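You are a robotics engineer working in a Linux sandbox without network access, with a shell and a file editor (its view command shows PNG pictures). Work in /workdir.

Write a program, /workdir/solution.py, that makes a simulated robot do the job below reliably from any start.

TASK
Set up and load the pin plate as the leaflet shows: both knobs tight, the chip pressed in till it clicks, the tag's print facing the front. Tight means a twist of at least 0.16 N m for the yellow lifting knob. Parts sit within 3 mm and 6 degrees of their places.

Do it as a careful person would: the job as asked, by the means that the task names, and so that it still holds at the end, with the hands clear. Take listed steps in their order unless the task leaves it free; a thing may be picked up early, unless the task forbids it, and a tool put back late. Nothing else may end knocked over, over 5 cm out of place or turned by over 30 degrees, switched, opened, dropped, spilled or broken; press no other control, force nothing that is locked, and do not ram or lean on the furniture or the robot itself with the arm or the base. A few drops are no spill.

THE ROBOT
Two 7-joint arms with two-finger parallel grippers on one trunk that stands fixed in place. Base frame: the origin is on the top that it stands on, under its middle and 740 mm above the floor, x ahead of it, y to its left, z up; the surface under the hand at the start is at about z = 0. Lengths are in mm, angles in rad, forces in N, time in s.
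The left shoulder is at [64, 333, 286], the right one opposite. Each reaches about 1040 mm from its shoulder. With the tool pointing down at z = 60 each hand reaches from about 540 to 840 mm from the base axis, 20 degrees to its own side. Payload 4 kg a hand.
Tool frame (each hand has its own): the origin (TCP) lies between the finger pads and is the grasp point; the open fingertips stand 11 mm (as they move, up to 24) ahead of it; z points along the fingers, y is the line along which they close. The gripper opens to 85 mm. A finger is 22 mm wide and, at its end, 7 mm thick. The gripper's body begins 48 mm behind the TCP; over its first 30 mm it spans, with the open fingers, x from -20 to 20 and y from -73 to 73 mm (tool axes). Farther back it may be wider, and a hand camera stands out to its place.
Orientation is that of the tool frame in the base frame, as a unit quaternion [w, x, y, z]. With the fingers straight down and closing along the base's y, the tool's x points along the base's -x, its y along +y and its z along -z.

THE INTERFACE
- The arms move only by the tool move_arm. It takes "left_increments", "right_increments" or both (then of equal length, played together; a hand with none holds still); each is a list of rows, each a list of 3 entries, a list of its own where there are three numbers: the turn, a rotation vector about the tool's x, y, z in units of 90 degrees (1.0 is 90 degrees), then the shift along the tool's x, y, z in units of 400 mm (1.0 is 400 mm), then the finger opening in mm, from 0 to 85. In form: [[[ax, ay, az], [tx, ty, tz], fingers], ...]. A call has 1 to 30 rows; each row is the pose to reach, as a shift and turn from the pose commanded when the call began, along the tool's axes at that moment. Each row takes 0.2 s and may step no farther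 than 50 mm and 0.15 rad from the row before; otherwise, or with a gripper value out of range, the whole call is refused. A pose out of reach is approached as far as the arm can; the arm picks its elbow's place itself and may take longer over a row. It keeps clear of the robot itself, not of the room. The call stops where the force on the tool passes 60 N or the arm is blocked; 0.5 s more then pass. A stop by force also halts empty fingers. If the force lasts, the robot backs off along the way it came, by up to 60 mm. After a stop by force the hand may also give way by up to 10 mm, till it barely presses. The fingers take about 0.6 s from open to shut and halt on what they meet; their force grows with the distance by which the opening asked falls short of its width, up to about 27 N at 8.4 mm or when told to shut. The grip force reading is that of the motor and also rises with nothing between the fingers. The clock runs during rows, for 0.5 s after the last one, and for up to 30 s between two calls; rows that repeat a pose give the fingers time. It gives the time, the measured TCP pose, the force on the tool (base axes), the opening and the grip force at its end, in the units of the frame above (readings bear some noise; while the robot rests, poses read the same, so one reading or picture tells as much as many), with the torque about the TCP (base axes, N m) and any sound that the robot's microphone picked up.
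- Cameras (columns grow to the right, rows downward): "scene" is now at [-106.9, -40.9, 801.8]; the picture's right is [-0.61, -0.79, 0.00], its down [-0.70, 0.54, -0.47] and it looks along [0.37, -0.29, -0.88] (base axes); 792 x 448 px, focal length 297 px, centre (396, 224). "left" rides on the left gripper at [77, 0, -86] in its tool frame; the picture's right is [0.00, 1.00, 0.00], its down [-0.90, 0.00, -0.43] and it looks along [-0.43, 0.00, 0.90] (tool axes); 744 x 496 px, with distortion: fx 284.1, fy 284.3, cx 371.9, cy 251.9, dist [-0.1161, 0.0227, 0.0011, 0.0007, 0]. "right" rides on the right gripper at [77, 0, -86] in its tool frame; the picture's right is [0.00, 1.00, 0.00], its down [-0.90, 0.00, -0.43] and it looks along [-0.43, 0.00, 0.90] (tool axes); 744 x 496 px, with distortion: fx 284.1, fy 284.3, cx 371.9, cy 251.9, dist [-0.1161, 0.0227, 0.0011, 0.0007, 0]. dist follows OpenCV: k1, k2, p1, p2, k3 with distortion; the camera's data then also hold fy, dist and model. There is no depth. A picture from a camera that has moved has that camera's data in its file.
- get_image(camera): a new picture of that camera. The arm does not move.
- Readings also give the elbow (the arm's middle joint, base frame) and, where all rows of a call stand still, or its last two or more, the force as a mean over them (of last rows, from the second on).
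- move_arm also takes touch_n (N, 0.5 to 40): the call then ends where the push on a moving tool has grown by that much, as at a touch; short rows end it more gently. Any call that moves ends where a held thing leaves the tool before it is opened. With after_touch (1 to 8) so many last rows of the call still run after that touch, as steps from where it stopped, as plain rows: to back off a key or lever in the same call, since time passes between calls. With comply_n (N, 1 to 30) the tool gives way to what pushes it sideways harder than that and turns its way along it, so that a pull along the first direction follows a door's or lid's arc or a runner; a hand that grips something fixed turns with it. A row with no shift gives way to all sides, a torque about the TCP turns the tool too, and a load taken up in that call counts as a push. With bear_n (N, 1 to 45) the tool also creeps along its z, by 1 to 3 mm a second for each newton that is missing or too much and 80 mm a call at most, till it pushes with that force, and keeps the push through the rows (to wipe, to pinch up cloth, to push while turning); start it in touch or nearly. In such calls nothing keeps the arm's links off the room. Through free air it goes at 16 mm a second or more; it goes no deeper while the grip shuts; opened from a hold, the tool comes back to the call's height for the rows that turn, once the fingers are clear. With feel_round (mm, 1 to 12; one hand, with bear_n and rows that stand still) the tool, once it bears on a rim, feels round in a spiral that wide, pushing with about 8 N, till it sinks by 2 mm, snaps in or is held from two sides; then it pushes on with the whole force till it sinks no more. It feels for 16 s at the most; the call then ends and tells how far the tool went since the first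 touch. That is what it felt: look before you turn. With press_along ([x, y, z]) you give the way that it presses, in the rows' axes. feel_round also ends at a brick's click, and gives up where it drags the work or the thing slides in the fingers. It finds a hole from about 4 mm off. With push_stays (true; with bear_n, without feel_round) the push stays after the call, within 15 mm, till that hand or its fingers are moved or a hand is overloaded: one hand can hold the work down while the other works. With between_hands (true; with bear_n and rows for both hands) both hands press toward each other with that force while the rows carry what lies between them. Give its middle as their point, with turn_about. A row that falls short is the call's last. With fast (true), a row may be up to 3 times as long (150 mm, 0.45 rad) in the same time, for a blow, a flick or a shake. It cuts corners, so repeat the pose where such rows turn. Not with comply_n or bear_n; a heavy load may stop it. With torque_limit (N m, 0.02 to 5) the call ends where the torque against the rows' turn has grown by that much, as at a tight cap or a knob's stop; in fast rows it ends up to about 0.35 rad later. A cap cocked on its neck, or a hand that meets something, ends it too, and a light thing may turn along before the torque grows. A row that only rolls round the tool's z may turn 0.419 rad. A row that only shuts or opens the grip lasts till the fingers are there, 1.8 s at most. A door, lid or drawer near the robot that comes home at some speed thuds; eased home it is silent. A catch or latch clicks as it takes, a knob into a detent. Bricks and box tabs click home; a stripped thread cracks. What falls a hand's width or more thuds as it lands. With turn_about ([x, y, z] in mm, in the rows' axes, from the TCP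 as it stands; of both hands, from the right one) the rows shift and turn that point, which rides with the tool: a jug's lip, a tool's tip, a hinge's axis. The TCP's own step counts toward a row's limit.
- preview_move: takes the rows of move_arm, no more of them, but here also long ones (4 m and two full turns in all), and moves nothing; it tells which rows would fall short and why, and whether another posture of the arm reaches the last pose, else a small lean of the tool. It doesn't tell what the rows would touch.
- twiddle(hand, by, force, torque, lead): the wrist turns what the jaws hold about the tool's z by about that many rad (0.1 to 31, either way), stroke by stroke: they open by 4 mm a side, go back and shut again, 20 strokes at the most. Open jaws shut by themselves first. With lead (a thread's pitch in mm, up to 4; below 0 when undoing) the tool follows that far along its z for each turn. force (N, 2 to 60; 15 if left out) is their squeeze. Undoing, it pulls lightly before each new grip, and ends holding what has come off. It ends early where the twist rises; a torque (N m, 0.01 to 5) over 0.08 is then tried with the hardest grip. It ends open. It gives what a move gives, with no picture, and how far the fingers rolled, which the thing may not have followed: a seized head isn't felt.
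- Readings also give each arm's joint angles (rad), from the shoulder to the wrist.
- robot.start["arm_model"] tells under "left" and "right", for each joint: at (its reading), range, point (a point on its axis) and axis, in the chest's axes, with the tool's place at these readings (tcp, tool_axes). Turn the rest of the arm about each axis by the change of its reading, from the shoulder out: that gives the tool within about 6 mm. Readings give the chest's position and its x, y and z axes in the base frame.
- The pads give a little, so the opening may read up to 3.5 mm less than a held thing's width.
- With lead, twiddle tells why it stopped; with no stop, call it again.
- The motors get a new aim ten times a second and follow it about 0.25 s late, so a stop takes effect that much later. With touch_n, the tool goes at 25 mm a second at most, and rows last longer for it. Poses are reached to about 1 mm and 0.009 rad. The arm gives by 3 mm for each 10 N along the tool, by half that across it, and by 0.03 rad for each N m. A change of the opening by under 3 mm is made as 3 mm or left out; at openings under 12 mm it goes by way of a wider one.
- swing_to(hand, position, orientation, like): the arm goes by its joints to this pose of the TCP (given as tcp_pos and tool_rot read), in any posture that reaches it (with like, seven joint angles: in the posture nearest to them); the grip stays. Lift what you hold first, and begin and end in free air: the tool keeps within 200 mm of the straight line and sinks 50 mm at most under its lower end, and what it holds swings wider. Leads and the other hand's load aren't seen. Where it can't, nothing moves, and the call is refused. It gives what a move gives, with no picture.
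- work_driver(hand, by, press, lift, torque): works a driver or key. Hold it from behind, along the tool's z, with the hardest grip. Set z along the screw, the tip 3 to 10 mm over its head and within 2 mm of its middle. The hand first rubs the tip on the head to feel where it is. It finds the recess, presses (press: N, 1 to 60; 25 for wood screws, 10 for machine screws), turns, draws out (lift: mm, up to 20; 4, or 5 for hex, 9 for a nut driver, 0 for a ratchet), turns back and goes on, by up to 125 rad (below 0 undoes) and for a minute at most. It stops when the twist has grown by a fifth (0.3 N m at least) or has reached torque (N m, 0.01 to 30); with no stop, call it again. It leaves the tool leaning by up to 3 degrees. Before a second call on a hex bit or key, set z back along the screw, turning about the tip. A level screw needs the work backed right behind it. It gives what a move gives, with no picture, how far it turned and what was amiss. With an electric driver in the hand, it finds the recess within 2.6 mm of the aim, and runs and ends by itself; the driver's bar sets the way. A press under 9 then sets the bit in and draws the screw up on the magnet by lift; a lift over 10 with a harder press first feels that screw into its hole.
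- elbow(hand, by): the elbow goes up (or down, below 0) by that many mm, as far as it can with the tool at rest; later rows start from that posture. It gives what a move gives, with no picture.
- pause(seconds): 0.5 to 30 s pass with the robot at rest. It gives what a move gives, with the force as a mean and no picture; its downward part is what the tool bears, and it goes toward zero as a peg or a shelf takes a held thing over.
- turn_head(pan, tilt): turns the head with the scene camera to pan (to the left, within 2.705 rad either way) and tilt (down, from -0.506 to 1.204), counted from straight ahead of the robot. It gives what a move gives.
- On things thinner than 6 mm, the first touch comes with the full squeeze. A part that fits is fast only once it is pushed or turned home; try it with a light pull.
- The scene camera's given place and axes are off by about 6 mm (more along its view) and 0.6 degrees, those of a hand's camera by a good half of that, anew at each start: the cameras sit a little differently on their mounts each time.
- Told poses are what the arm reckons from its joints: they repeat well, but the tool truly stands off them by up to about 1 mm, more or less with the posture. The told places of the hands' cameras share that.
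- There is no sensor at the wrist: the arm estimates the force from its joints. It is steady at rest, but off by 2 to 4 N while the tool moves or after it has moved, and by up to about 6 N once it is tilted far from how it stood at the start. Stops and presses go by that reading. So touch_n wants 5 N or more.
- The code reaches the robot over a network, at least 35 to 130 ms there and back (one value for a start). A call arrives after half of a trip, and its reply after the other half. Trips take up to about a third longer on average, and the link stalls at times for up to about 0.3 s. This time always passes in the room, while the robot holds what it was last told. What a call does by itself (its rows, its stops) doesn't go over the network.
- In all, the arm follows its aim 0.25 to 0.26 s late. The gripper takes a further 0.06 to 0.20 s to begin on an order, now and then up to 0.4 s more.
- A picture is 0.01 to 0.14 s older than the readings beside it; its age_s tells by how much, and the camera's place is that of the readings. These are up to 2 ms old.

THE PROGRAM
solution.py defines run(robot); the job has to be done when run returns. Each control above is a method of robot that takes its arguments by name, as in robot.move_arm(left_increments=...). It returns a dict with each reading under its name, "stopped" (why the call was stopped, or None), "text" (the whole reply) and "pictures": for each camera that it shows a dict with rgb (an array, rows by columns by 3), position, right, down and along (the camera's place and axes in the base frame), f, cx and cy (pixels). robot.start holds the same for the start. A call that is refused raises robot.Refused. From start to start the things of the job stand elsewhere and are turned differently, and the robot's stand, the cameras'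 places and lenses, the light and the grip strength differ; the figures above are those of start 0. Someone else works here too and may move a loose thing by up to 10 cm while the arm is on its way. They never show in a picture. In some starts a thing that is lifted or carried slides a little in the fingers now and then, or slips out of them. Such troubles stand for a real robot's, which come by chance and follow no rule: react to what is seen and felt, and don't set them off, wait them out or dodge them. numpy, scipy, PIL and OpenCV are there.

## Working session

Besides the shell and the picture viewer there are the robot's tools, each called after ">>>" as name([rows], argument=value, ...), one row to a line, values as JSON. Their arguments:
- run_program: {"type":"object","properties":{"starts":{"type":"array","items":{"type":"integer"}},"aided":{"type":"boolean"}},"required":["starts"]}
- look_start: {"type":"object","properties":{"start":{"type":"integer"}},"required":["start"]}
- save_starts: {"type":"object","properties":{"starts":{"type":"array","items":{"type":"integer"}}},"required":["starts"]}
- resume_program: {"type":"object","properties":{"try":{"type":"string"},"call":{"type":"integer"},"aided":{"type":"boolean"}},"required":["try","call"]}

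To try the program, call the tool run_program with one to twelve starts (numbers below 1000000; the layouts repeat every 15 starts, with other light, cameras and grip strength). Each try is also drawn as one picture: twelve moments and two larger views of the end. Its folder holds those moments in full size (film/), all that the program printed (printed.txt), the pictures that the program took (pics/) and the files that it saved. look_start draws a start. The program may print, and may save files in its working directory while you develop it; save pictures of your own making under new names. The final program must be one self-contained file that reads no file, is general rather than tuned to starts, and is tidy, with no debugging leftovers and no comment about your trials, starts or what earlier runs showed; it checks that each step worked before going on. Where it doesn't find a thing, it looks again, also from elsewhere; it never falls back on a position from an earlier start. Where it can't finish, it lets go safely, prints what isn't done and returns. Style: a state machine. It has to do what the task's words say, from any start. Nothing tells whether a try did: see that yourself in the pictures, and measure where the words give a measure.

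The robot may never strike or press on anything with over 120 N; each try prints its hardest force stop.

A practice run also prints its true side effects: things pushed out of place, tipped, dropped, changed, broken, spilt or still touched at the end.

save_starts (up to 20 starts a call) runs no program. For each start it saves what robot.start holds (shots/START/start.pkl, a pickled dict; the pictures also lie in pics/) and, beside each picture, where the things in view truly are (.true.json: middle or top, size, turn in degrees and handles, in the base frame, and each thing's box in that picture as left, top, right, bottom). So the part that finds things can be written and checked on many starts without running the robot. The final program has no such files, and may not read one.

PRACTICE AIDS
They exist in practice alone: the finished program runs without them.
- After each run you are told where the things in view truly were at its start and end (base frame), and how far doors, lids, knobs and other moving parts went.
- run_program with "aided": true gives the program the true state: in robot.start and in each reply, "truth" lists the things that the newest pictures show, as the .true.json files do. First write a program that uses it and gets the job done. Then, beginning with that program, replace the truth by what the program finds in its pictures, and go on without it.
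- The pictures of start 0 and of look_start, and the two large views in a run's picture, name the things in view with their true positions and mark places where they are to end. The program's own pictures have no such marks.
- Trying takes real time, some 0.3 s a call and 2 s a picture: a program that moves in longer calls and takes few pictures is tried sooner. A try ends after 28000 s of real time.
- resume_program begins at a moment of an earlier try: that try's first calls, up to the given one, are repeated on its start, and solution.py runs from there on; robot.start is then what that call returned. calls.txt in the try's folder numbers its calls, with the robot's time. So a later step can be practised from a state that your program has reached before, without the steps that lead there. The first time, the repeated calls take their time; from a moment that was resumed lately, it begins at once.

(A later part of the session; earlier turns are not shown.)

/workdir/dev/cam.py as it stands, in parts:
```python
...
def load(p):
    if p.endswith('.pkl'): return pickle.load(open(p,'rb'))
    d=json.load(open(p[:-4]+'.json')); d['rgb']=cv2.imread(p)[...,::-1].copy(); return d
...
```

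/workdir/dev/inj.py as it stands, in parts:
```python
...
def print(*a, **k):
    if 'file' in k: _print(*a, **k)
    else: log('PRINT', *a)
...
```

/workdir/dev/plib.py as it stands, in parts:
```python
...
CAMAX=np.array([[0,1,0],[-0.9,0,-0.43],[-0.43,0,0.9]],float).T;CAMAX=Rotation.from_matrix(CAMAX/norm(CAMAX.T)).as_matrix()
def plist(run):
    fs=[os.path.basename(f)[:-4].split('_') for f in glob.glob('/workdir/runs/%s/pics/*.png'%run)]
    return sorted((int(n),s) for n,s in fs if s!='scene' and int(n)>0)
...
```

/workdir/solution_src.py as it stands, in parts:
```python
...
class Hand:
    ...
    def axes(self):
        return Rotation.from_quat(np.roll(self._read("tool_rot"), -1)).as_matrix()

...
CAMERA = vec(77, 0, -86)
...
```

View /workdir/pics/ver_tops.png

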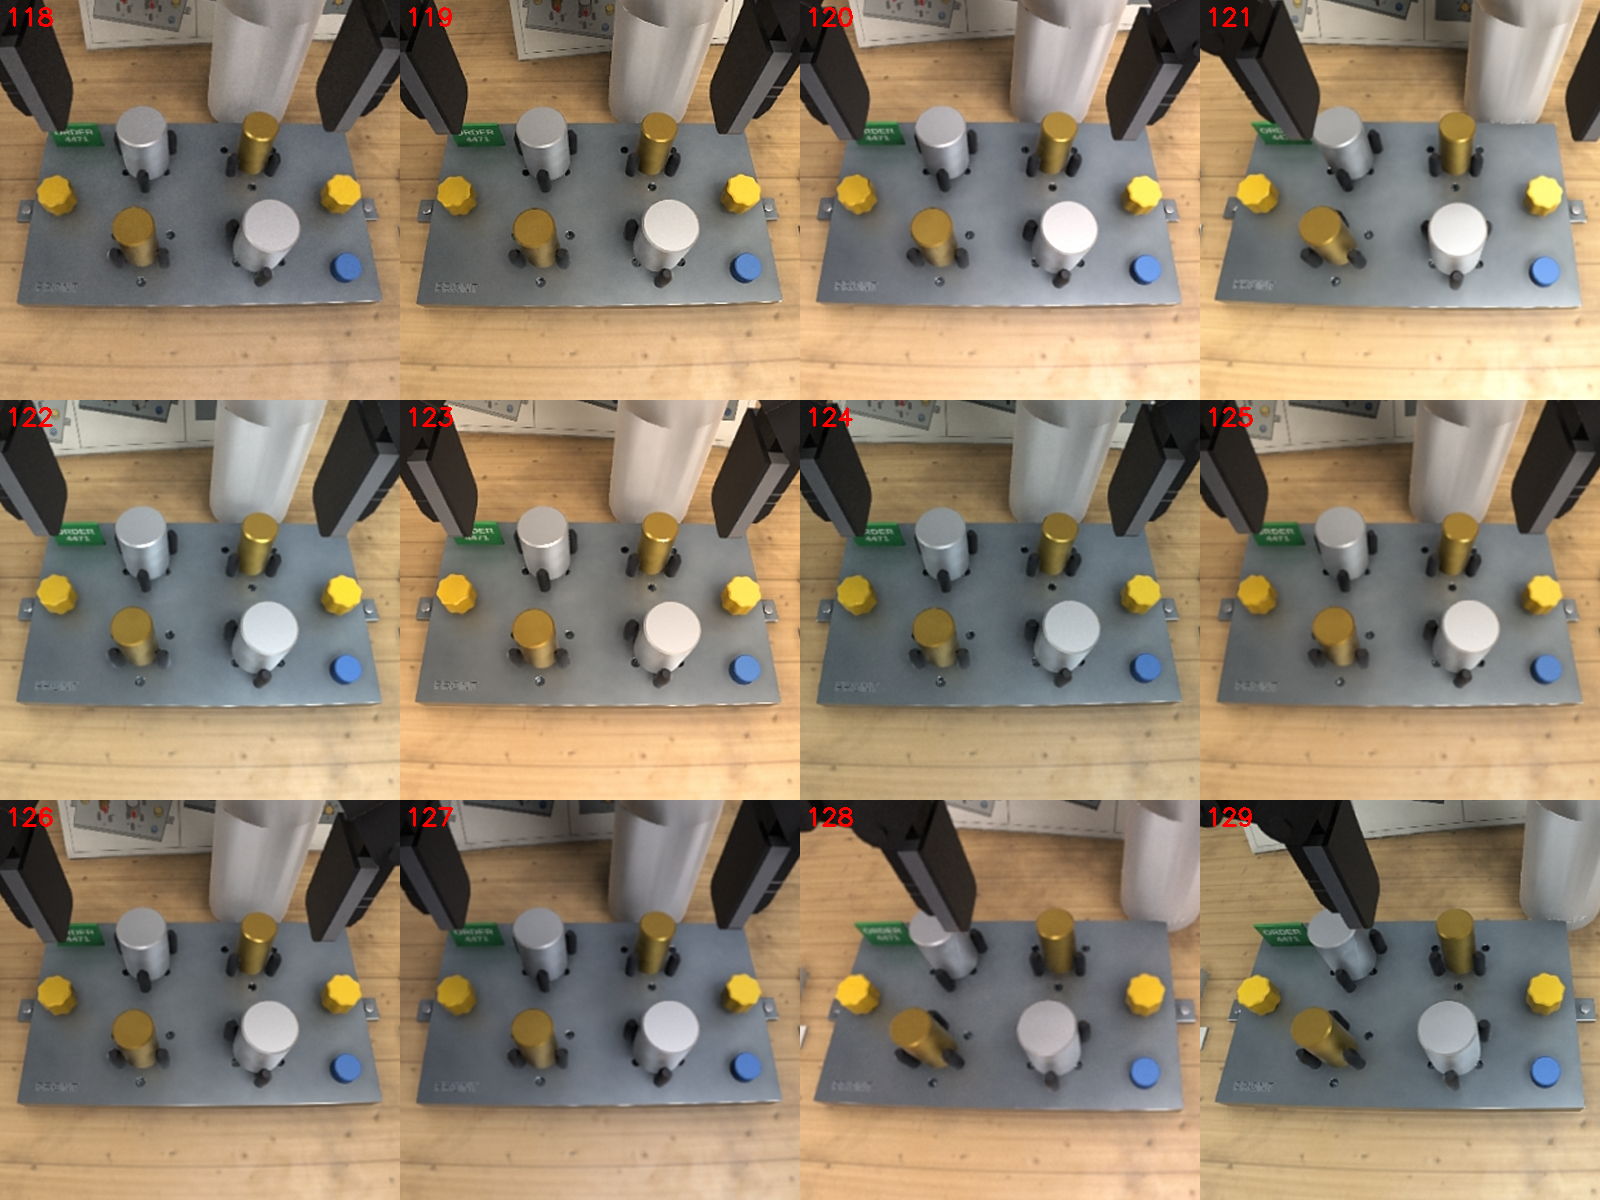

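View /workdir/pics/ver_parts.png

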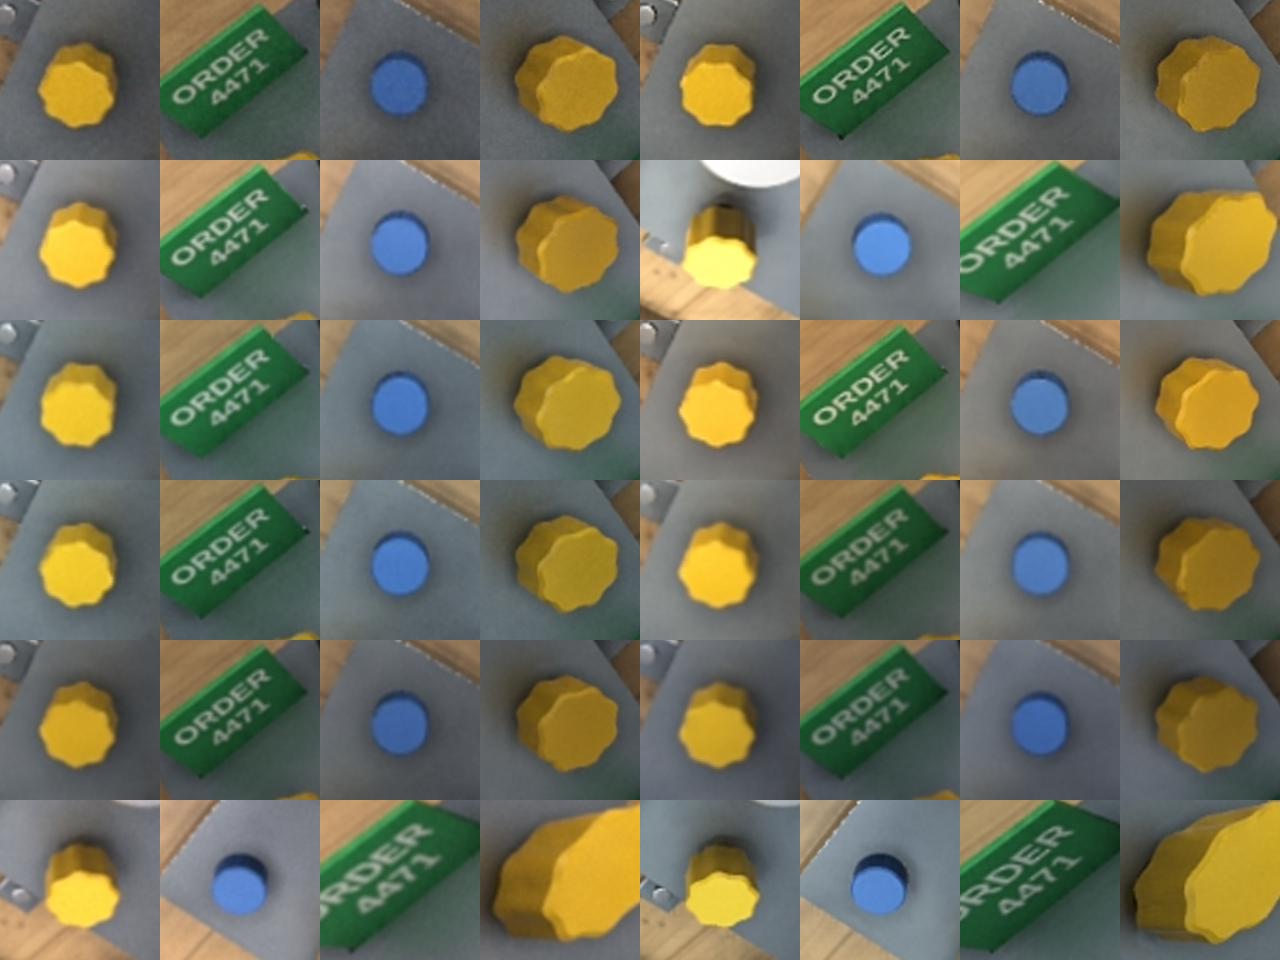

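```bash
cd /workdir && head -5 runs/040_start120/calls.txt; wc -l runs/040_start120/calls.txt; ls runs/040_start120/film; ls runs/040_start120/pics | wc -l; cat dev/plib.py; cat dev/trace.py
```

```text
1 2.5 s swing_to
2 5.3 s swing_to
3 6.3 s move_arm
4 8.2 s swing_to
5 8.3 s get_image
1079 runs/040_start120/calls.txt
00_0s.png
01_71s.png
02_116s.png
03_200s.png
04_304s.png
05_479s.png
06_665s.png
07_992s.png
08_1185s.png
09_1466s.png
10_1713s.png
11_2014s.png
430
exec(open('/workdir/dev/rlib.py').read())
import json,os
CAMAX=np.array([[0,1,0],[-0.9,0,-0.43],[-0.43,0,0.9]],float).T;CAMAX=Rotation.from_matrix(CAMAX/norm(CAMAX.T)).as_matrix()
def plist(run):
    fs=[os.path.basename(f)[:-4].split('_') for f in glob.glob('/workdir/runs/%s/pics/*.png'%run)]
    return sorted((int(n),s) for n,s in fs if s!='scene' and int(n)>0)
def pload(run,n,s,mount,opening=85):
    p=json.load(open('/workdir/runs/%s/pics/%03d_%s.json'%(run,n,s)));p['rgb']=cv2.imread('/workdir/runs/%s/pics/%03d_%s.png'%(run,n,s))[...,::-1]
    A=np.array([p['right'],p['down'],p['along']]).T;axes=Rotation.from_matrix(A@CAMAX.T).as_matrix()
    h=types.SimpleNamespace(pos=np.array(p['position'])-axes@CAMERA,axes=axes,opening=opening)
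    return mkview(p,h,s,mount)
def pjob(run):
    st=pickle.load(open('/workdir/shots/0/start.pkl','rb'))
    J=Job(types.SimpleNamespace(start=st));c=J.cell
    V=[pload(run,n,s,np.zeros(6)) for n,s in plist(run)[:9]]
    c._find_plate(V)
    root=c.hands["right"].arm.root
    J.goals=sorted(leaflet_goals(c.plate), key=lambda goal: (goal.step, norm(goal.place.foot - root)))
    return J


# ======== development tracing (not part of the final program)
import pickle, time, types
np.set_printoptions(precision=2, suppress=True, linewidth=250)
LOG = open('log.txt', 'a')
COUNT = [0]
def log(*a):
    print(*a, file=LOG, flush=True)
_print = print
def print(*a, **k):
    _print(*a, **k)
    if 'file' not in k: log('PRINT', *a)
def lean_of(ax): return np.degrees(np.arcsin(ax[2,0])),np.degrees(np.arctan2(ax[0,1],-ax[1,1]))
def show(t):
    return '%s %s%s->%s%s %s c%.1f open%.0f pick(l%.0f h%.0f) place(l%.0f h%.0f) foot%s'%(t.part.kind.name,t.part.middle.round(1),'' if t.part.upright else 'L' if abs(t.part.axis[2])<.5 else 'U',t.goal.place.middle.round(1),'' if t.goal.step else ' RELAY'+('' if t.goal.place.upright else ' lying'),t.pick.hand.side,t.cost,t.opening,*lean_of(t.pick.axes),*lean_of(t.place.axes),t.grasp.part.foot)
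TRUTH = [None]
def truth_near(p, d=45):
    t = TRUTH[0] or []; t = t['things'] if isinstance(t, dict) else t
    return [(o['name'], o['centre'], o['tilt'], o['yaw']) for o in t if norm(np.array(o['centre']) - p) < d and 'plate' not in o['name'] and 'rack' not in o['name']]
_call = Hand.call
def call(self, control, **a):
    r = _call(self, control, **a); COUNT[0] += 1
    if 'truth' in r: TRUTH[0] = r['truth']
    opts = {k: v for k, v in a.items() if k in ('touch_n', 'bear_n', 'feel_round', 'torque_limit')}
    rows = a.get(self.side + '_increments')
    extra = [l for l in r['text'].split('\n') if l and not l.startswith(('stopped', 'left_', 'right_', 'chest', 'head', 'clock', 'truth', 'left joints', 'right joints'))]
    if control == 'get_image':
        p = r['pictures'][self.side]
        log('    %d t%.0f picture %d' % (COUNT[0], self.readings['clock'], len(PICS)), self.side, 'truth', truth_near(self.pos - 20 * UP, 90) if len(truth_near(self.pos - 20 * UP, 90)) < 3 else '...')
        PICS.append(1)
        pickle.dump((self.side, p, types.SimpleNamespace(pos=self.pos, axes=self.axes, opening=self.opening, side=self.side), r.get('truth')), open('p%03d.pkl' % (len(PICS) - 1), 'wb'))
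    else:
        log('    %d t%.0f' % (COUNT[0], r['clock']), control[:5], self.side[0], len(rows) if rows else '', opts or '', 'pos', self.pos, 'F', self.force, 'T', np.array(self._read('ft_torque')), 'op', self.opening, 'gf', self._read('gripper_force'), 'q', self.joints if control == 'swing_to' or opts else '', r['stopped'] or '', ' | '.join(extra)[:300])
    return r
PICS = []
Hand.call = call
def traced(name):
    f = getattr(Job, name)
    def g(self):
        t0 = time.process_time()
        log(name.upper() + (' ' + show(self.move) if name == 'fetch' else ''))
        try:
            return f(self)
        finally:
            if name == 'survey':
                log('  plate', self.cell.plate, self.cell.mounts, self.cell.bench and self.cell.bench.leaflet)
                log('  parts', [(p.kind.name[:3], p.middle.round().astype(int).tolist(), round(p.axis[2])) for p in self.cell.parts])
                log('  done', [int(g.done) for g in self.goals], 'cpu %.1f' % (time.process_time() - t0))
            if name == 'choose':
                c = self.cell
                pickle.dump(dict(plate=(c.plate.origin, c.plate.yaw), mounts=c.mounts, bench=c.bench.__dict__, parts=[(p.kind.name, p.foot, p.frame) for p in c.parts],
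                    goals=[(g.place.kind.name, g.place.foot, g.done, c.parts.index(g.part) if g.part else None) for g in self.goals]), open('state%04d.pkl' % COUNT[0], 'wb'))
    g.__name__ = name
    setattr(Job, name, g)
for _n in 'survey choose fetch lift carry seat thread release drag press tighten recover leave'.split():
    if hasattr(Job, _n): traced(_n)
_bias = Cell.bias
def bias(self, hand, point):
    b = _bias(self, hand, point); log('  bias', b, 'at', point); return b
Cell.bias = bias
_sp = Job._sight_part
def sight_part(self, views, reach):
    was = self.move.part.middle
    try:
        return _sp(self, views, reach)
    finally:
        p = self.move.part
        log('  sighted', p.middle, 'moved', p.middle - was, 'score %.2f' % fit_resting(p, views[-1:], self.cell.plate, 1)[1], truth_near(was, 20))
Job._sight_part = sight_part
_sg = Job._sighting
def sighting(self, goal, views):
    r = _sg(self, goal, views)
    if len(views) == 1 or r[1] > 0.2: log('  sighting', goal.place.kind.name, goal.place.middle, 'score %.2f' % r[1], r[0].middle - goal.place.middle, truth_near(goal.place.middle, 20) if len(views) == 1 else '')
    return r
Job._sighting = sighting
_can = Hand.can_roll
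def can_roll(self, angle):
    COUNT[0] += 1
    r = _can(self, angle); log('    %d preview' % COUNT[0], angle, r); return r
Hand.can_roll = can_roll
BYNAME = {k.name: k for k in KINDS}
def restore(robot, run_name, call, state=None):
    st = pickle.load(open('/workdir/shots/0/start.pkl', 'rb'))
    r = robot.pause(seconds=0.5); COUNT[0] = call + 1
    st.update(r)
    try: robot.start = st
    except Exception: robot.start.update(st)
    J = Job(robot); c = J.cell
    s = pickle.load(open('/workdir/runs/%s/state%04d.pkl' % (run_name, state or call), 'rb'))
    c.plate = Plate(*s['plate']); c.mounts = s['mounts']; c.bench = Bench.__new__(Bench); c.bench.__dict__.update(s['bench'])
    c.parts = [Part(BYNAME[k], f, m) for k, f, m in s['parts']]
    G = leaflet_goals(c.plate)
    for k, f, done, i in s['goals']:
        g = min(G, key=lambda g: norm(g.place.foot - f)); g.done = done; g.part = None if i is None else c.parts[i]; J.goals.append(g)
    return J
def steps(J, state, until):
    while state and not until(state):
        try: state = state()
        except Setback as e:
            print(state.__name__, e); J.setbacks += 1; state = J.recover if J.setbacks < 3 else None
    return state
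```

```bash
cd /workdir && cat src/60_job.py
```

```text
# ------------------------------------------------------- the state machine

MOST_SETBACKS, MOST_MOVES, MOST_DRAGS = 20, 70, 8
PITCH = 1.25
# Well over the 0.16 N m asked for, as the wrist's torque reading is rough.
TIGHT = 0.33
CHIP_PUSH = 25.0


class Job:
    """Each state is a method that returns the next state; a Setback leads to `recover`."""

    def __init__(self, robot):
        self.cell = Cell(robot)
        self.goals, self.stuck = [], []
        self.goal = self.move = self.station = self.focus = None
        self.held = False
        self.setbacks = self.fruitless = self.moves = self.checked_step = 0

    def run(self):
        state = self.survey
        while state:
            try:
                state = state()
            except (Setback, ArithmeticError, LookupError, ValueError, cv2.error) as setback:
                print(f"{state.__name__}: {setback}")
                self.setbacks += 1
                self.fruitless += 1
                state = self.recover if self.setbacks <= MOST_SETBACKS + 2 else None
        self.report()

    def report(self):
        for goal in self.goals:
            if not goal.done:
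                x, y = self.cell.plate.local(goal.place.foot)
                print(f"Not done: the {goal.place.kind.name} at ({x:.0f}, {y:.0f}) on the plate.")
        if not self.goals:
            print("Nothing is done: the plate was not found.")
        elif all(goal.done for goal in self.goals):
            print("The pin plate is set up and loaded.")

    # ---- taking stock

    def survey(self):
        """Looks at everything afresh; after setbacks in a row, from other places."""
        cell = self.cell
        views = cell.look_around(60.0 * (self.fruitless > 1), self.focus)
        if not self.goals:
            root = cell.hands["right"].arm.root
            self.goals = sorted(leaflet_goals(cell.plate), key=lambda goal: (goal.step, norm(goal.place.foot - root)))
        loose, cell.parts, self.stuck = self.loose(), [], []
        for part in loose:
            found, score = fit_resting(part, views, cell.plate, 2)
            if score > CERTAIN and not part.upright:
                cell.parts.append(second_look(found, score, views, cell.plate))
        placed = [goal.place for goal in self.goals if goal.part]
        for goal in self.goals:
            others = [place for place in placed if place is not goal.place]
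            self._review(goal, [view for view in views if in_sight(goal.place.head, view.origin, others, 3)] or views)
        for rack in rack_places(cell.plate):
            score = fit_resting(rack.place, views, cell.plate, 1.5)[1]
            if score > SEEN and not self._taken(rack.place):
                self._note([second_look(rack.place, score, views, cell.plate)], views)
        for kind in KINDS:
            if self._missing(kind) > 0:
                self._note(search(kind, self._missing(kind), views, cell.plate, cell.bench, cell.parts), views)
        for kind in KINDS:
            if self._missing(kind) > 0 and self.fruitless:
                self._note(search_askew(kind, views, cell.plate, cell.bench, cell.parts), views)
        self.checked_step = min((goal.step for goal in self.goals if not goal.done), default=None)
        return self.choose if self.checked_step else self.leave

    def loose(self):
        return [part for part in self.cell.parts if not any(goal.part is part for goal in self.goals)]

    def _missing(self, kind):
        return sum(goal.place.kind is kind for goal in self.goals) - sum(part.kind is kind for part in self.cell.parts)

    def _note(self, parts, views):
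        self.cell.parts += [read_tag(part, views, self.cell.plate) if part.kind is TAG else part for part in parts]

    def _taken(self, place):
        return any(part.kind is place.kind and overlap(place, part) for part in self.cell.parts)

    def _sighting(self, goal, views):
        """The part at a goal, anywhere from proud of it to home, and its agreement."""
        play = 3.0 if goal.place.kind in BILLETS else 1.2
        shifts = np.diag([play, play, goal.proud / 2])
        return fit(goal.place.moved(goal.proud / 2 * UP), views, self.cell.plate, shifts)

    def _review(self, goal, views):
        """Notes whether the views show the goal filled."""
        part, score = self._sighting(goal, views)
        coloured = share(views, self.cell.plate, part.head[None, None] - 3 * UP, COLOURS[part.kind]).max() > 0.4
        goal.part = None
        there = score > (STAYED / 2 if coloured else STAYED) if goal.done else score > SEEN and coloured
        if there and not self._taken(goal.place):
            self._note([second_look(part, score, views, self.cell.plate)], views)
            part = self.cell.parts[-1]
            if goal.met_by(part):
                goal.part = part
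            elif goal.done and part.upright:
                goal.allow_for(part)
        goal.done = goal.part is not None and (goal.done or not goal.proud)

    def choose(self):
        """Takes up a goal of the earliest step that is not done, once a survey has confirmed the steps before."""
        self.station = None
        waiting = [goal for goal in self.goals if not goal.done]
        if not waiting or waiting[0].step > self.checked_step:
            return self.survey
        self.moves += 1
        if self.moves > MOST_MOVES:
            return self.leave
        waiting = [goal for goal in waiting if goal.step == waiting[0].step]
        for goal in waiting:
            if goal.part:
                self.goal = goal
                return self.press if goal.place.kind is CHIP else self.tighten
        self.cell.holds = {}
        self.move = next(filter(None, self._moves(waiting)), None)
        if not self.move:
            raise Setback(f"no {waiting[0].place.kind.name} is in sight and in reach")
        return self.fetch if isinstance(self.move, Transfer) else self.drag

    def _moves(self, waiting):
        """Tries to plan transfers and drags, the most wanted first. Parts that do not stand upright
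        need the most room, so they lead. One that nothing helps has to wait for the next survey."""
        cell = self.cell
        movable = [part for part in cell.parts if not any(goal.part is part and goal.proud for goal in self.goals)]
        easiest = {goal.place.kind: goal for goal in self.goals if not goal.done}
        for upright in (False, True):
            parts = [part for part in self.loose() if part.upright == upright and part.kind in easiest and part not in self.stuck]
            parts = [part for part in parts if not upright or easiest[part.kind] in waiting]
            yield from (cell.plan([part for part in parts if part.kind is goal.place.kind], goal) for goal in waiting)
            yield from (cell.relay(part, easiest[part.kind]) for part in parts)
            yield from (cell.drag(part) for part in parts if len(cell.drags) < MOST_DRAGS)
            yield from (cell.make_room(part, easiest[part.kind], movable) for part in parts)
            self.stuck += parts

    # ---- moving a part

    def fetch(self):
        """Closes in on the part with two looks, and grips it."""
        cell, transfer = self.cell, self.move
        self.station, hand, part = transfer.pick, transfer.pick.hand, transfer.part
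        cell.arrive(transfer.pick, transfer.opening)
        views = [cell.picture(hand)]
        pos, axes = self._sight_part(views, 7)
        tips = carry(hand_balls(transfer.opening), pos, axes)[:, 2].min() - 4
        hover = max((part.balls()[:, 2] + part.balls()[:, 3]).max() + 3 - tips, 15)
        hand.move(pos + hover * UP, axes)
        views.append(cell.picture(hand))
        pos, axes = self._sight_part(views, 3)
        hand.move(pos + hover * UP, axes)
        if hand.touch(pos, force=10) and hand.pos[2] > pos[2] + 2:
            raise Setback(f"the fingers met something at the {part.kind.name}")
        hand.grip(0)
        self._check_grip()
        self.held = True
        for goal in self.goals:
            if goal.part is part:
                goal.part, goal.done = None, False
        return self.lift

    def _sight_part(self, views, reach):
        """Finds the part again near where it was, and gives the tool pose that grips it."""
        transfer, plate = self.move, self.cell.plate
        others, middles = [other for other in self.cell.parts if other is not transfer.part], transfer.part.balls()[:, :3]
        views = [view for view in views if in_sight(middles, view.origin, others, 0).mean() > 0.3] or views[:1]
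        views = [blanked(view, [other for other in others if not in_sight(middles, view.origin, [other], 2).all()], plate)
                 for view in views]
        part, _ = fit_resting(transfer.part, views, plate, reach)
        if fit_resting(part, views[-1:], plate, 1)[1] < 0.9 * SEEN:
            raise Setback(f"the {part.kind.name} is not where it was")
        transfer.part.put(part)
        pos, axes = transfer.grasp.poses(part)
        nearest = np.einsum("nij,ij->n", axes, transfer.pick.axes).argmax()
        return pos[nearest], axes[nearest]

    def _check_grip(self):
        if not self.move.gripped:
            raise Setback(f"the jaws do not hold the {self.move.part.kind.name} as they should")

    def lift(self):
        hand = self.move.pick.hand
        pos = hand.aim[0]
        hand.move(pos + 16 * UP, step=6)
        hand.move(pos + self.move.pick.rise * UP)
        self._check_grip()
        return self.carry

    def carry(self):
        transfer = self.move
        self.station, hand = transfer.place, transfer.place.hand
        self.cell.go(hand, transfer.place.above, np.r_[hand_balls(hand.opening), transfer.grasp.part.balls()], transfer.part)
        self._check_grip()
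        return self.seat

    def seat(self):
        """Lowers the part till it bears, and feels for the hole if it stands on the rim."""
        transfer = self.move
        hand, goal = transfer.place.hand, transfer.goal
        aim = transfer.place.pos + goal.trim + self.cell.bias(hand, goal.place.middle) * (goal.step > 0)
        hand.heard = ""
        hand.move(aim + transfer.place.rise * UP, transfer.place.axes)
        hand.touch(aim - 8 * UP)
        self._check_grip()
        if goal.screwed:
            return self.thread
        if goal.proud:
            hand.push(CHIP_PUSH)
        elif goal.depth > 5 and not self._is_in(hand, aim, goal):
            hand.bear_down(12, 2, feel_round=4)
            if not self._is_in(hand, aim, goal):
                raise Setback(f"the {goal.place.kind.name} does not go in")
        return self.release

    @staticmethod
    def _is_in(hand, aim, goal):
        """Whether the part has entered its hole. A hand that stays high may stand on
        the rim, or the part has slid down in the jaws: then the hole holds it from the sides."""
        aside = 3 * hand.axes[:, 1]
        return hand.pos[2] - aim[2] < goal.depth - 6 or hand.follows(3 * UP, 3 * UP - aside, 3 * UP + aside) < 3.8

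    def thread(self):
        """Starts the knob on its stud, and tries it with a light pull."""
        hand = self.move.place.hand
        for sink in (1.5, 4.0):
            hand.roll(STROKE / 2, sink)
            if hand.follows(5 * UP) < 2:
                return self.release
            hand.roll(-STROKE / 2)
        raise Setback("the knob has not caught its thread")

    def release(self):
        """Lets go, and checks from above that the part stayed where it was put."""
        cell, transfer = self.cell, self.move
        hand, goal, part = transfer.place.hand, transfer.goal, transfer.part
        hand.grip(transfer.opening)
        self.held = False
        home = not goal.proud or part.kind is CHIP and "snap" in hand.heard
        part.put(goal.place if home else goal.entry)
        self._rise(hand, transfer.place)
        view = cell.anchor(cell.picture(hand))
        if goal.step:
            found, score = self._sighting(goal, [view])
        else:
            found, score = fit_resting(part, [view], cell.plate, 12)
            part.put(found)
            cell.tried.append(found)
        if score < STAYED:
            raise Setback(f"the {part.kind.name} did not stay where it was put")
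        if goal.step:
            goal.part, goal.done = part, home
            self.fruitless, self.focus, cell.tried = 0, None, []
        return self.choose

    @staticmethod
    def _rise(hand, station):
        hand.move(hand.aim[0] + 20 * UP, step=10)
        hand.move(station.pos + station.rise * UP)

    def _hover(self, stations, opening, point):
        """Brings an empty hand over the first of these stations at a point. Gives the hand, and where its TCP has to go."""
        if not stations:
            raise Setback("neither hand can get there")
        self.station = station = stations[0]
        self.cell.arrive(station, opening)
        aim = station.pos + self.cell.bias(station.hand, point)
        station.hand.move(aim + station.rise * UP, station.axes)
        return station.hand, aim

    def drag(self):
        """Drags a part that the jaws cannot get around into the open."""
        drag = self.move
        self.cell.drags.append(drag)
        hand, aim = self._hover([drag.station], 0, drag.part.middle)
        if not hand.touch(aim - 7 * UP, force=6) or hand.pos[2] > aim[2] + 5:
            raise Setback(f"the {drag.part.kind.name} is not where it was")
        hand.move(hand.aim[0] + (1.5 if drag.part.kind is TAG else -3.0) * UP)
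        hand.touch(hand.aim[0] + drag.shift, force=18)
        self.focus, self.station = hand.pos, None
        self._rise(hand, drag.station)
        return self.survey

    # ---- making parts fast

    def press(self):
        """Presses the chip with the shut fingertips till it clicks. One that sinks
        to the pocket's floor without a click is upside down."""
        cell, goal = self.cell, self.goal
        hand, aim = self._hover(cell.tip_stations(goal.part, goal.place.head, 0, 0, TIP_LEANS), 0, goal.place.head)
        hand.heard = ""
        if not hand.touch(aim - 10 * UP, force=6):
            raise Setback("the chip is not in its pocket")
        hand.push(CHIP_PUSH)
        home = hand.pos[2] < aim[2] + 2.5
        self._rise(hand, self.station)
        if "snap" in hand.heard:
            goal.part.put(goal.place)
            goal.done = True
        else:
            goal.part.put(goal.place.moved(np.zeros(3), vec(0, np.pi, 0)) if home else goal.entry)
            goal.part = None
        return self.choose

    def tighten(self):
        """Runs the knob down stroke by stroke with a light grip, till it resists a firm one."""
        cell, goal = self.cell, self.goal
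        opening = 2 * KNOB.radius + 12
        neck = vec(*goal.place.foot[:2], goal.ground + 3)
        stations = cell.tip_stations(goal.part, neck, 2 * KNOB.radius, opening, roll=STROKE)
        hand, aim = self._hover(stations, opening, goal.place.head)
        if hand.touch(aim, force=10):
            raise Setback("the fingers met something at the knob")
        stroke = next((angle for angle in STROKE * vec(1, 0.75, 0.5, 0.25) if hand.can_roll(angle)), None)
        if stroke is None:
            raise Setback("the wrist cannot turn the knob")
        start, frame = hand.aim
        for count in range(int(2 * np.pi * (goal.proud / PITCH + 4) / stroke)):
            twist = self._twist_held(hand)
            if twist >= TIGHT:
                print(f"A knob is tight: it holds against {twist:.2f} N m.")
                goal.part.put(goal.place)
                goal.done = True
                break
            hand.grip(2 * KNOB.radius - 3)
            rest = stroke - turn_of(frame.T @ hand.aim[1])[2]
            hand.roll(rest, sink=PITCH * rest / (2 * np.pi))
            hand.grip(opening)
            # Each stroke starts at another part of the knob's lobes.
            hand.roll((count + 1) % 3 * np.pi / 12 - stroke, sink=hand.aim[0][2] - start[2])
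        hand.grip(opening)
        self._rise(hand, self.station)
        if not goal.done:
            raise Setback("the knob does not get tight")
        return self.choose

    @staticmethod
    def _twist_held(hand):
        """Grips hard and turns by small steps. Gives the twist that lasts for two of them, or one far over TIGHT."""
        hand.grip(0)
        if abs(hand.opening - 2 * KNOB.radius) > 4:
            raise Setback("the jaws do not hold the knob")
        slack, twists = hand.twist, []
        for _ in range(5):
            hand.roll(0.02)
            twists.append(hand.twist - slack)
            if twists[-1] > 1.5 * TIGHT:
                return twists[-1]
            if len(twists) > 1 and not TIGHT / 2 < min(twists[-2:]) < TIGHT:
                break
        return min(twists[-2:])

    # ---- when something has gone wrong, and at the end

    def recover(self):
        """Finds another way to set down what is still held. Else it lets go, and gets both hands up."""
        cell = self.cell
        if self.station:
            cell.shunned.append(self.station)
            self.focus, self.station = self.station.hand.pos, None
        if self.held:
            hand, self.held = self.move.pick.hand, False
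            hand.grip(0)
            if hand.opening > 1 and self.setbacks <= MOST_SETBACKS and self._reroute():
                self.held = True
                return self.carry
            if hand.opening > 1:
                hand.touch(hand.aim[0] - min(hand.pos[2], 110) * UP)
        for hand in cell.hands.values():
            if hand.asked < max(hand.opening - 1, 1):
                hand.grip(hand.opening + 8)
            self._get_up(hand, hand_balls(hand.opening))
        return self.survey if self.setbacks <= MOST_SETBACKS and self.fruitless < 8 else self.leave

    def _get_up(self, hand, balls):
        lowest = (carry(balls, hand.pos, hand.axes)[:, 2] - balls[:, 3]).min()
        if lowest < self.cell.travel_height:
            hand.move(hand.aim[0] + (self.cell.travel_height + 4 - lowest) * UP, step=10)

    def _reroute(self):
        """Gives the held part another way to its goal if this is its first setback, or else to a halt."""
        cell, transfer = self.cell, self.move
        hand, part, grasp = transfer.pick.hand, transfer.part, transfer.grasp
        transfer.setbacks += 1
        if transfer.setbacks > 4:
            return False
        goals = [transfer.goal] if transfer.setbacks == 1 and transfer.gripped else []
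        goals += sorted([*cell.halts(part, True), *cell.halts(part, False)], key=lambda halt: halt.ground)
        cell.holds = {}
        transfer.opening += max(hand.opening - grasp.width, 0)
        grasp.width = hand.opening
        for goal in goals:
            places = cell.holding(hand, part, grasp, transfer.opening, goal.entry, goal.screwed * STROKE / 2)
            if places:
                self._get_up(hand, np.r_[hand_balls(hand.opening), grasp.part.balls()])
                transfer.goal, transfer.place = goal, min(places, key=lambda place: place.cost_from(hand.joints))
                return True
        return False

    def leave(self):
        for hand in self.cell.hands.values():
            self.cell.park(hand)
        return None


def run(robot):
    Job(robot).run()
```

```bash
cd /workdir && cat > dev/tl.py <<'E'
exec(open('/workdir/dev/plib.py').read())
run=sys.argv[1];a,b=int(sys.argv[2]),int(sys.argv[3])
calls={int(l.split()[0]):l.split()[1:] for l in open('/workdir/runs/%s/calls.txt'%run)}
L=dict(plist(run));out=[]
for n in range(a,b):
    if n not in calls: break
    c=calls[n][2]
    if n in L:
        p=json.load(open('/workdir/runs/%s/pics/%03d_%s.json'%(run,n,L[n])))
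        A=np.array([p['right'],p['down'],p['along']]).T;axes=Rotation.from_matrix(A@CAMAX.T).as_matrix()
        pos=np.array(p['position'])-axes@CAMERA
        out.append('[%d %s %s]'%(n,L[n][0],','.join('%.0f'%x for x in pos)))
    else: out.append({'move_arm':'m','swing_to':'S','preview_move':'p'}.get(c,c))
print(' '.join(out))
E
OPENBLAS_NUM_THREADS=1 python3 dev/tl.py 040_start120 440 900 | cut -c1-7000
```

```text
S get_image S get_image S get_image S get_image S get_image S get_image S get_image S m S S get_image S get_image S get_image S m S get_image [467 r 168,-653,125] get_image [469 r 168,-652,83] m m m m S S S S S [479 r 147,-649,308] get_image [481 r 87,-503,294] m [483 r 262,-400,244] m [485 r 271,-276,258] m [487 r 270,-411,178] m [489 r 230,-651,304] m m [492 r 177,-639,134] m [494 r 155,-643,134] m [496 r 159,-638,133] get_image [498 r 181,-661,134] m m m m [503 l 198,-99,287] m [505 l 262,-253,193] m [507 l 256,-16,297] m get_image m S [512 r 194,-736,108] S [514 r 195,-733,37] S get_image S get_image S get_image S get_image S get_image S get_image [527 r 109,-513,133] get_image S get_image S S S S S get_image S S S S S m S get_image [545 r 109,-513,132] get_image S get_image S m S get_image m get_image m m [557 r 109,-513,132] m m S get_image [562 r 95,-736,294] m m [565 r 114,-558,299] m [567 r 271,-375,261] m [569 r 205,-271,238] get_image [571 r 258,-434,193] get_image [573 r 157,-662,318] m [575 r 189,-579,147] m [577 r 148,-532,153] S [579 r 138,-539,119] get_image m m m m S [586 r 8,-514,141] m m m m m m m [594 l 202,-78,302] m [596 l 244,-196,202] m [598 l 218,3,282] S m S S [603 r 123,-514,109] m [605 r 123,-514,59] m m m m m S [612 r 355,-433,110] m m m m m [618 r 355,-433,110] m m [621 r 380,-437,108] m [623 r 380,-437,37] m m m m m m m [631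 r 109,-512,133] m S get_image m m m [638 r 109,-513,133] m m m m m m m m m m S [650 r 109,-512,132] m S S get_image [655 l 103,-133,121] get_image [657 l 104,-132,52] m m m m S S [664 l 263,-262,121] m m m m m get_image m S S S get_image m get_image m m m m m S [684 l 263,-262,122] S get_image [687 l 265,-263,106] m m m m m m m m m m get_image m S S get_image m get_image m m [707 r 272,-250,119] m [709 r 273,-250,62] S S get_image m m m m [717 r 79,-608,109] m m m m get_image m [724 r 78,-608,109] S get_image m m [729 r 123,-609,109] m [731 r 121,-608,52] m m m m m m m m [740 r 277,-255,120] m m m m m m m m m m m [752 r 278,-255,120] m m m [756 r 49,-654,115] m [758 r 48,-654,62] m m m m m m m [766 r 198,-520,114] m m m m m m m m m m [777 r 198,-520,115] m m m [781 r 198,-520,106] m m m m m m m m m m m m m m m m m m m m m m m m m m m m m m m m S get_image S get_image S get_image S get_image S get_image S get_image S m S S get_image S get_image S get_image S m S get_image m get_image m m m m m S S get_image m m m m m get_image m S S get_image m get_image m m S get_image S get_image S get_image S get_image S [872 r 147,-648,308] S [874 r 87,-504,294] S [876 r 262,-400,243] S [878 r 270,-275,258] S [880 r 271,-411,178] S [882 r 230,-651,304] S m S S [887 l 198,-99,288] S [889 l 262,-253,192] S [891 l 257,-16,298] S m S [895 r 152,-512,130] m [897 r 153,-513,80] m m
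```

```bash
cd /workdir && cat > dev/tl.py <<'E'
exec(open('/workdir/dev/plib.py').read())
run=sys.argv[1];a,b=int(sys.argv[2]),int(sys.argv[3])
calls={int(l.split()[0]):l.split()[1:] for l in open('/workdir/runs/%s/calls.txt'%run)}
P=plist(run);G=[n for n in calls if calls[n][2]=='get_image'];print(len(P),len(G),len(calls))
L=dict(zip(G,P));out=[]
for n in range(a,b):
    if n not in calls: break
    c=calls[n][2]
    if n in L:
        k,s=L[n]
        p=json.load(open('/workdir/runs/%s/pics/%03d_%s.json'%(run,k,s)))
        A=np.array([p['right'],p['down'],p['along']]).T;axes=Rotation.from_matrix(A@CAMAX.T).as_matrix()
        pos=np.array(p['position'])-axes@CAMERA
        out.append('[%d/%d %s %s]'%(n,k,s[0],','.join('%.0f'%x for x in pos)) if pos[2]<170 else '.')
    else: out.append({'move_arm':'m','swing_to':'S','preview_move':'p'}.get(c,c))
print(''.join(out))
E
OPENBLAS_NUM_THREADS=1 python3 dev/tl.py 040_start120 330 900 | cut -c1-5000; awk '{print $4}' runs/040_start120/calls.txt | sort | uniq -c
```

```text
212 212 1079
SS[332/371 l 198,-261,106]mmpmmmmmmmmmmmmmmmmmmmmmmmmmmmmmmmmmmmmmmmmmmmmmmmmmmmmmmmmmmmmmmmmmmmmmmmmmmmmmmmmmmmSSmS[423/467 r 168,-653,125]m[425/469 r 168,-652,83]mmmmmmmmS.S.S.S.S.S.S[447/492 r 177,-639,134]S[449/494 r 155,-643,134]S[451/496 r 159,-638,133]S[453/498 r 181,-661,134]SmSS.S.S.SmS[466/512 r 194,-736,108]m[468/514 r 195,-733,37]mmmmmSSSSSS[480/527 r 109,-513,133]mmmmmmmmmmmmmmmS[497/545 r 109,-513,132]mmmmmmmmmmm[509/557 r 109,-513,132]mSSS.S.S.S.S.S.S[526/575 r 189,-579,147]S[528/577 r 148,-532,153]S[530/579 r 138,-539,119]SSSSS[536/586 r 8,-514,141]SSSSSmS.S.S.SmS[552/603 r 123,-514,109]m[554/605 r 123,-514,59]mmmmmS[561/612 r 355,-433,110]mmmmm[567/618 r 355,-433,110]mS[570/621 r 380,-437,108]m[572/623 r 380,-437,37]mmmmmSS[580/631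 r 109,-512,133]mmmmS[586/638 r 109,-513,133]mmmmmmmmmmm[598/650 r 109,-512,132]SmSS[603/655 l 103,-133,121]m[605/657 l 104,-132,52]mmmmmS[612/664 l 263,-262,121]mmmmmmmmmmmmmmmmmm[631/684 l 263,-262,122]mS[634/687 l 265,-263,106]mmmmmmmmmmmmmmSSmSS[654/707 r 272,-250,119]m[656/709 r 273,-250,62]mmmmmSS[664/717 r 79,-608,109]mmmmm[670/724 r 78,-608,109]mSSS[675/729 r 123,-609,109]m[677/731 r 121,-608,52]mmmmmSSS[686/740 r 277,-255,120]mmmmmmmmmmm[698/752 r 278,-255,120]mSS[702/756 r 49,-654,115]m[704/758 r 48,-654,62]mmmmmSS[712/766 r 198,-520,114]mmmmmmmmm[722/777 r 198,-520,115]mSS[726/781 r 198,-520,106]mmpmmmmmmmmmmmmmmmmmmmmmmmmmmmmmmmmmmmmmmmmmmmmmmmmmmmmmmmmmmmmmmmmmmmmmmmmmmmmmmmmmmmmS.S.S.S.S.S.SmSS.S.S.SmS[838/895 r 152,-512,130]m[840/897 r 153,-513,80]mmmmmSS[848/906 r 145,-596,109]mmmmm[854/912 r 144,-596,109]mSS[858/916 r 99,-597,109]m[860/918 r 99,-597,38]mmS.S.S.S.S.S.S[876/934 r 109,-610,134]S[878/936 r 86,-587,134]S[880/938 r 91,-610,134]S[882/940 r 113,-605,133]SmSS.S.S.SmS[895/954 r 90,-606,109]m[897/956 r 89,-605,38]mm
    212 get_image
    626 move_arm
      2 preview_move
    239 swing_to
```

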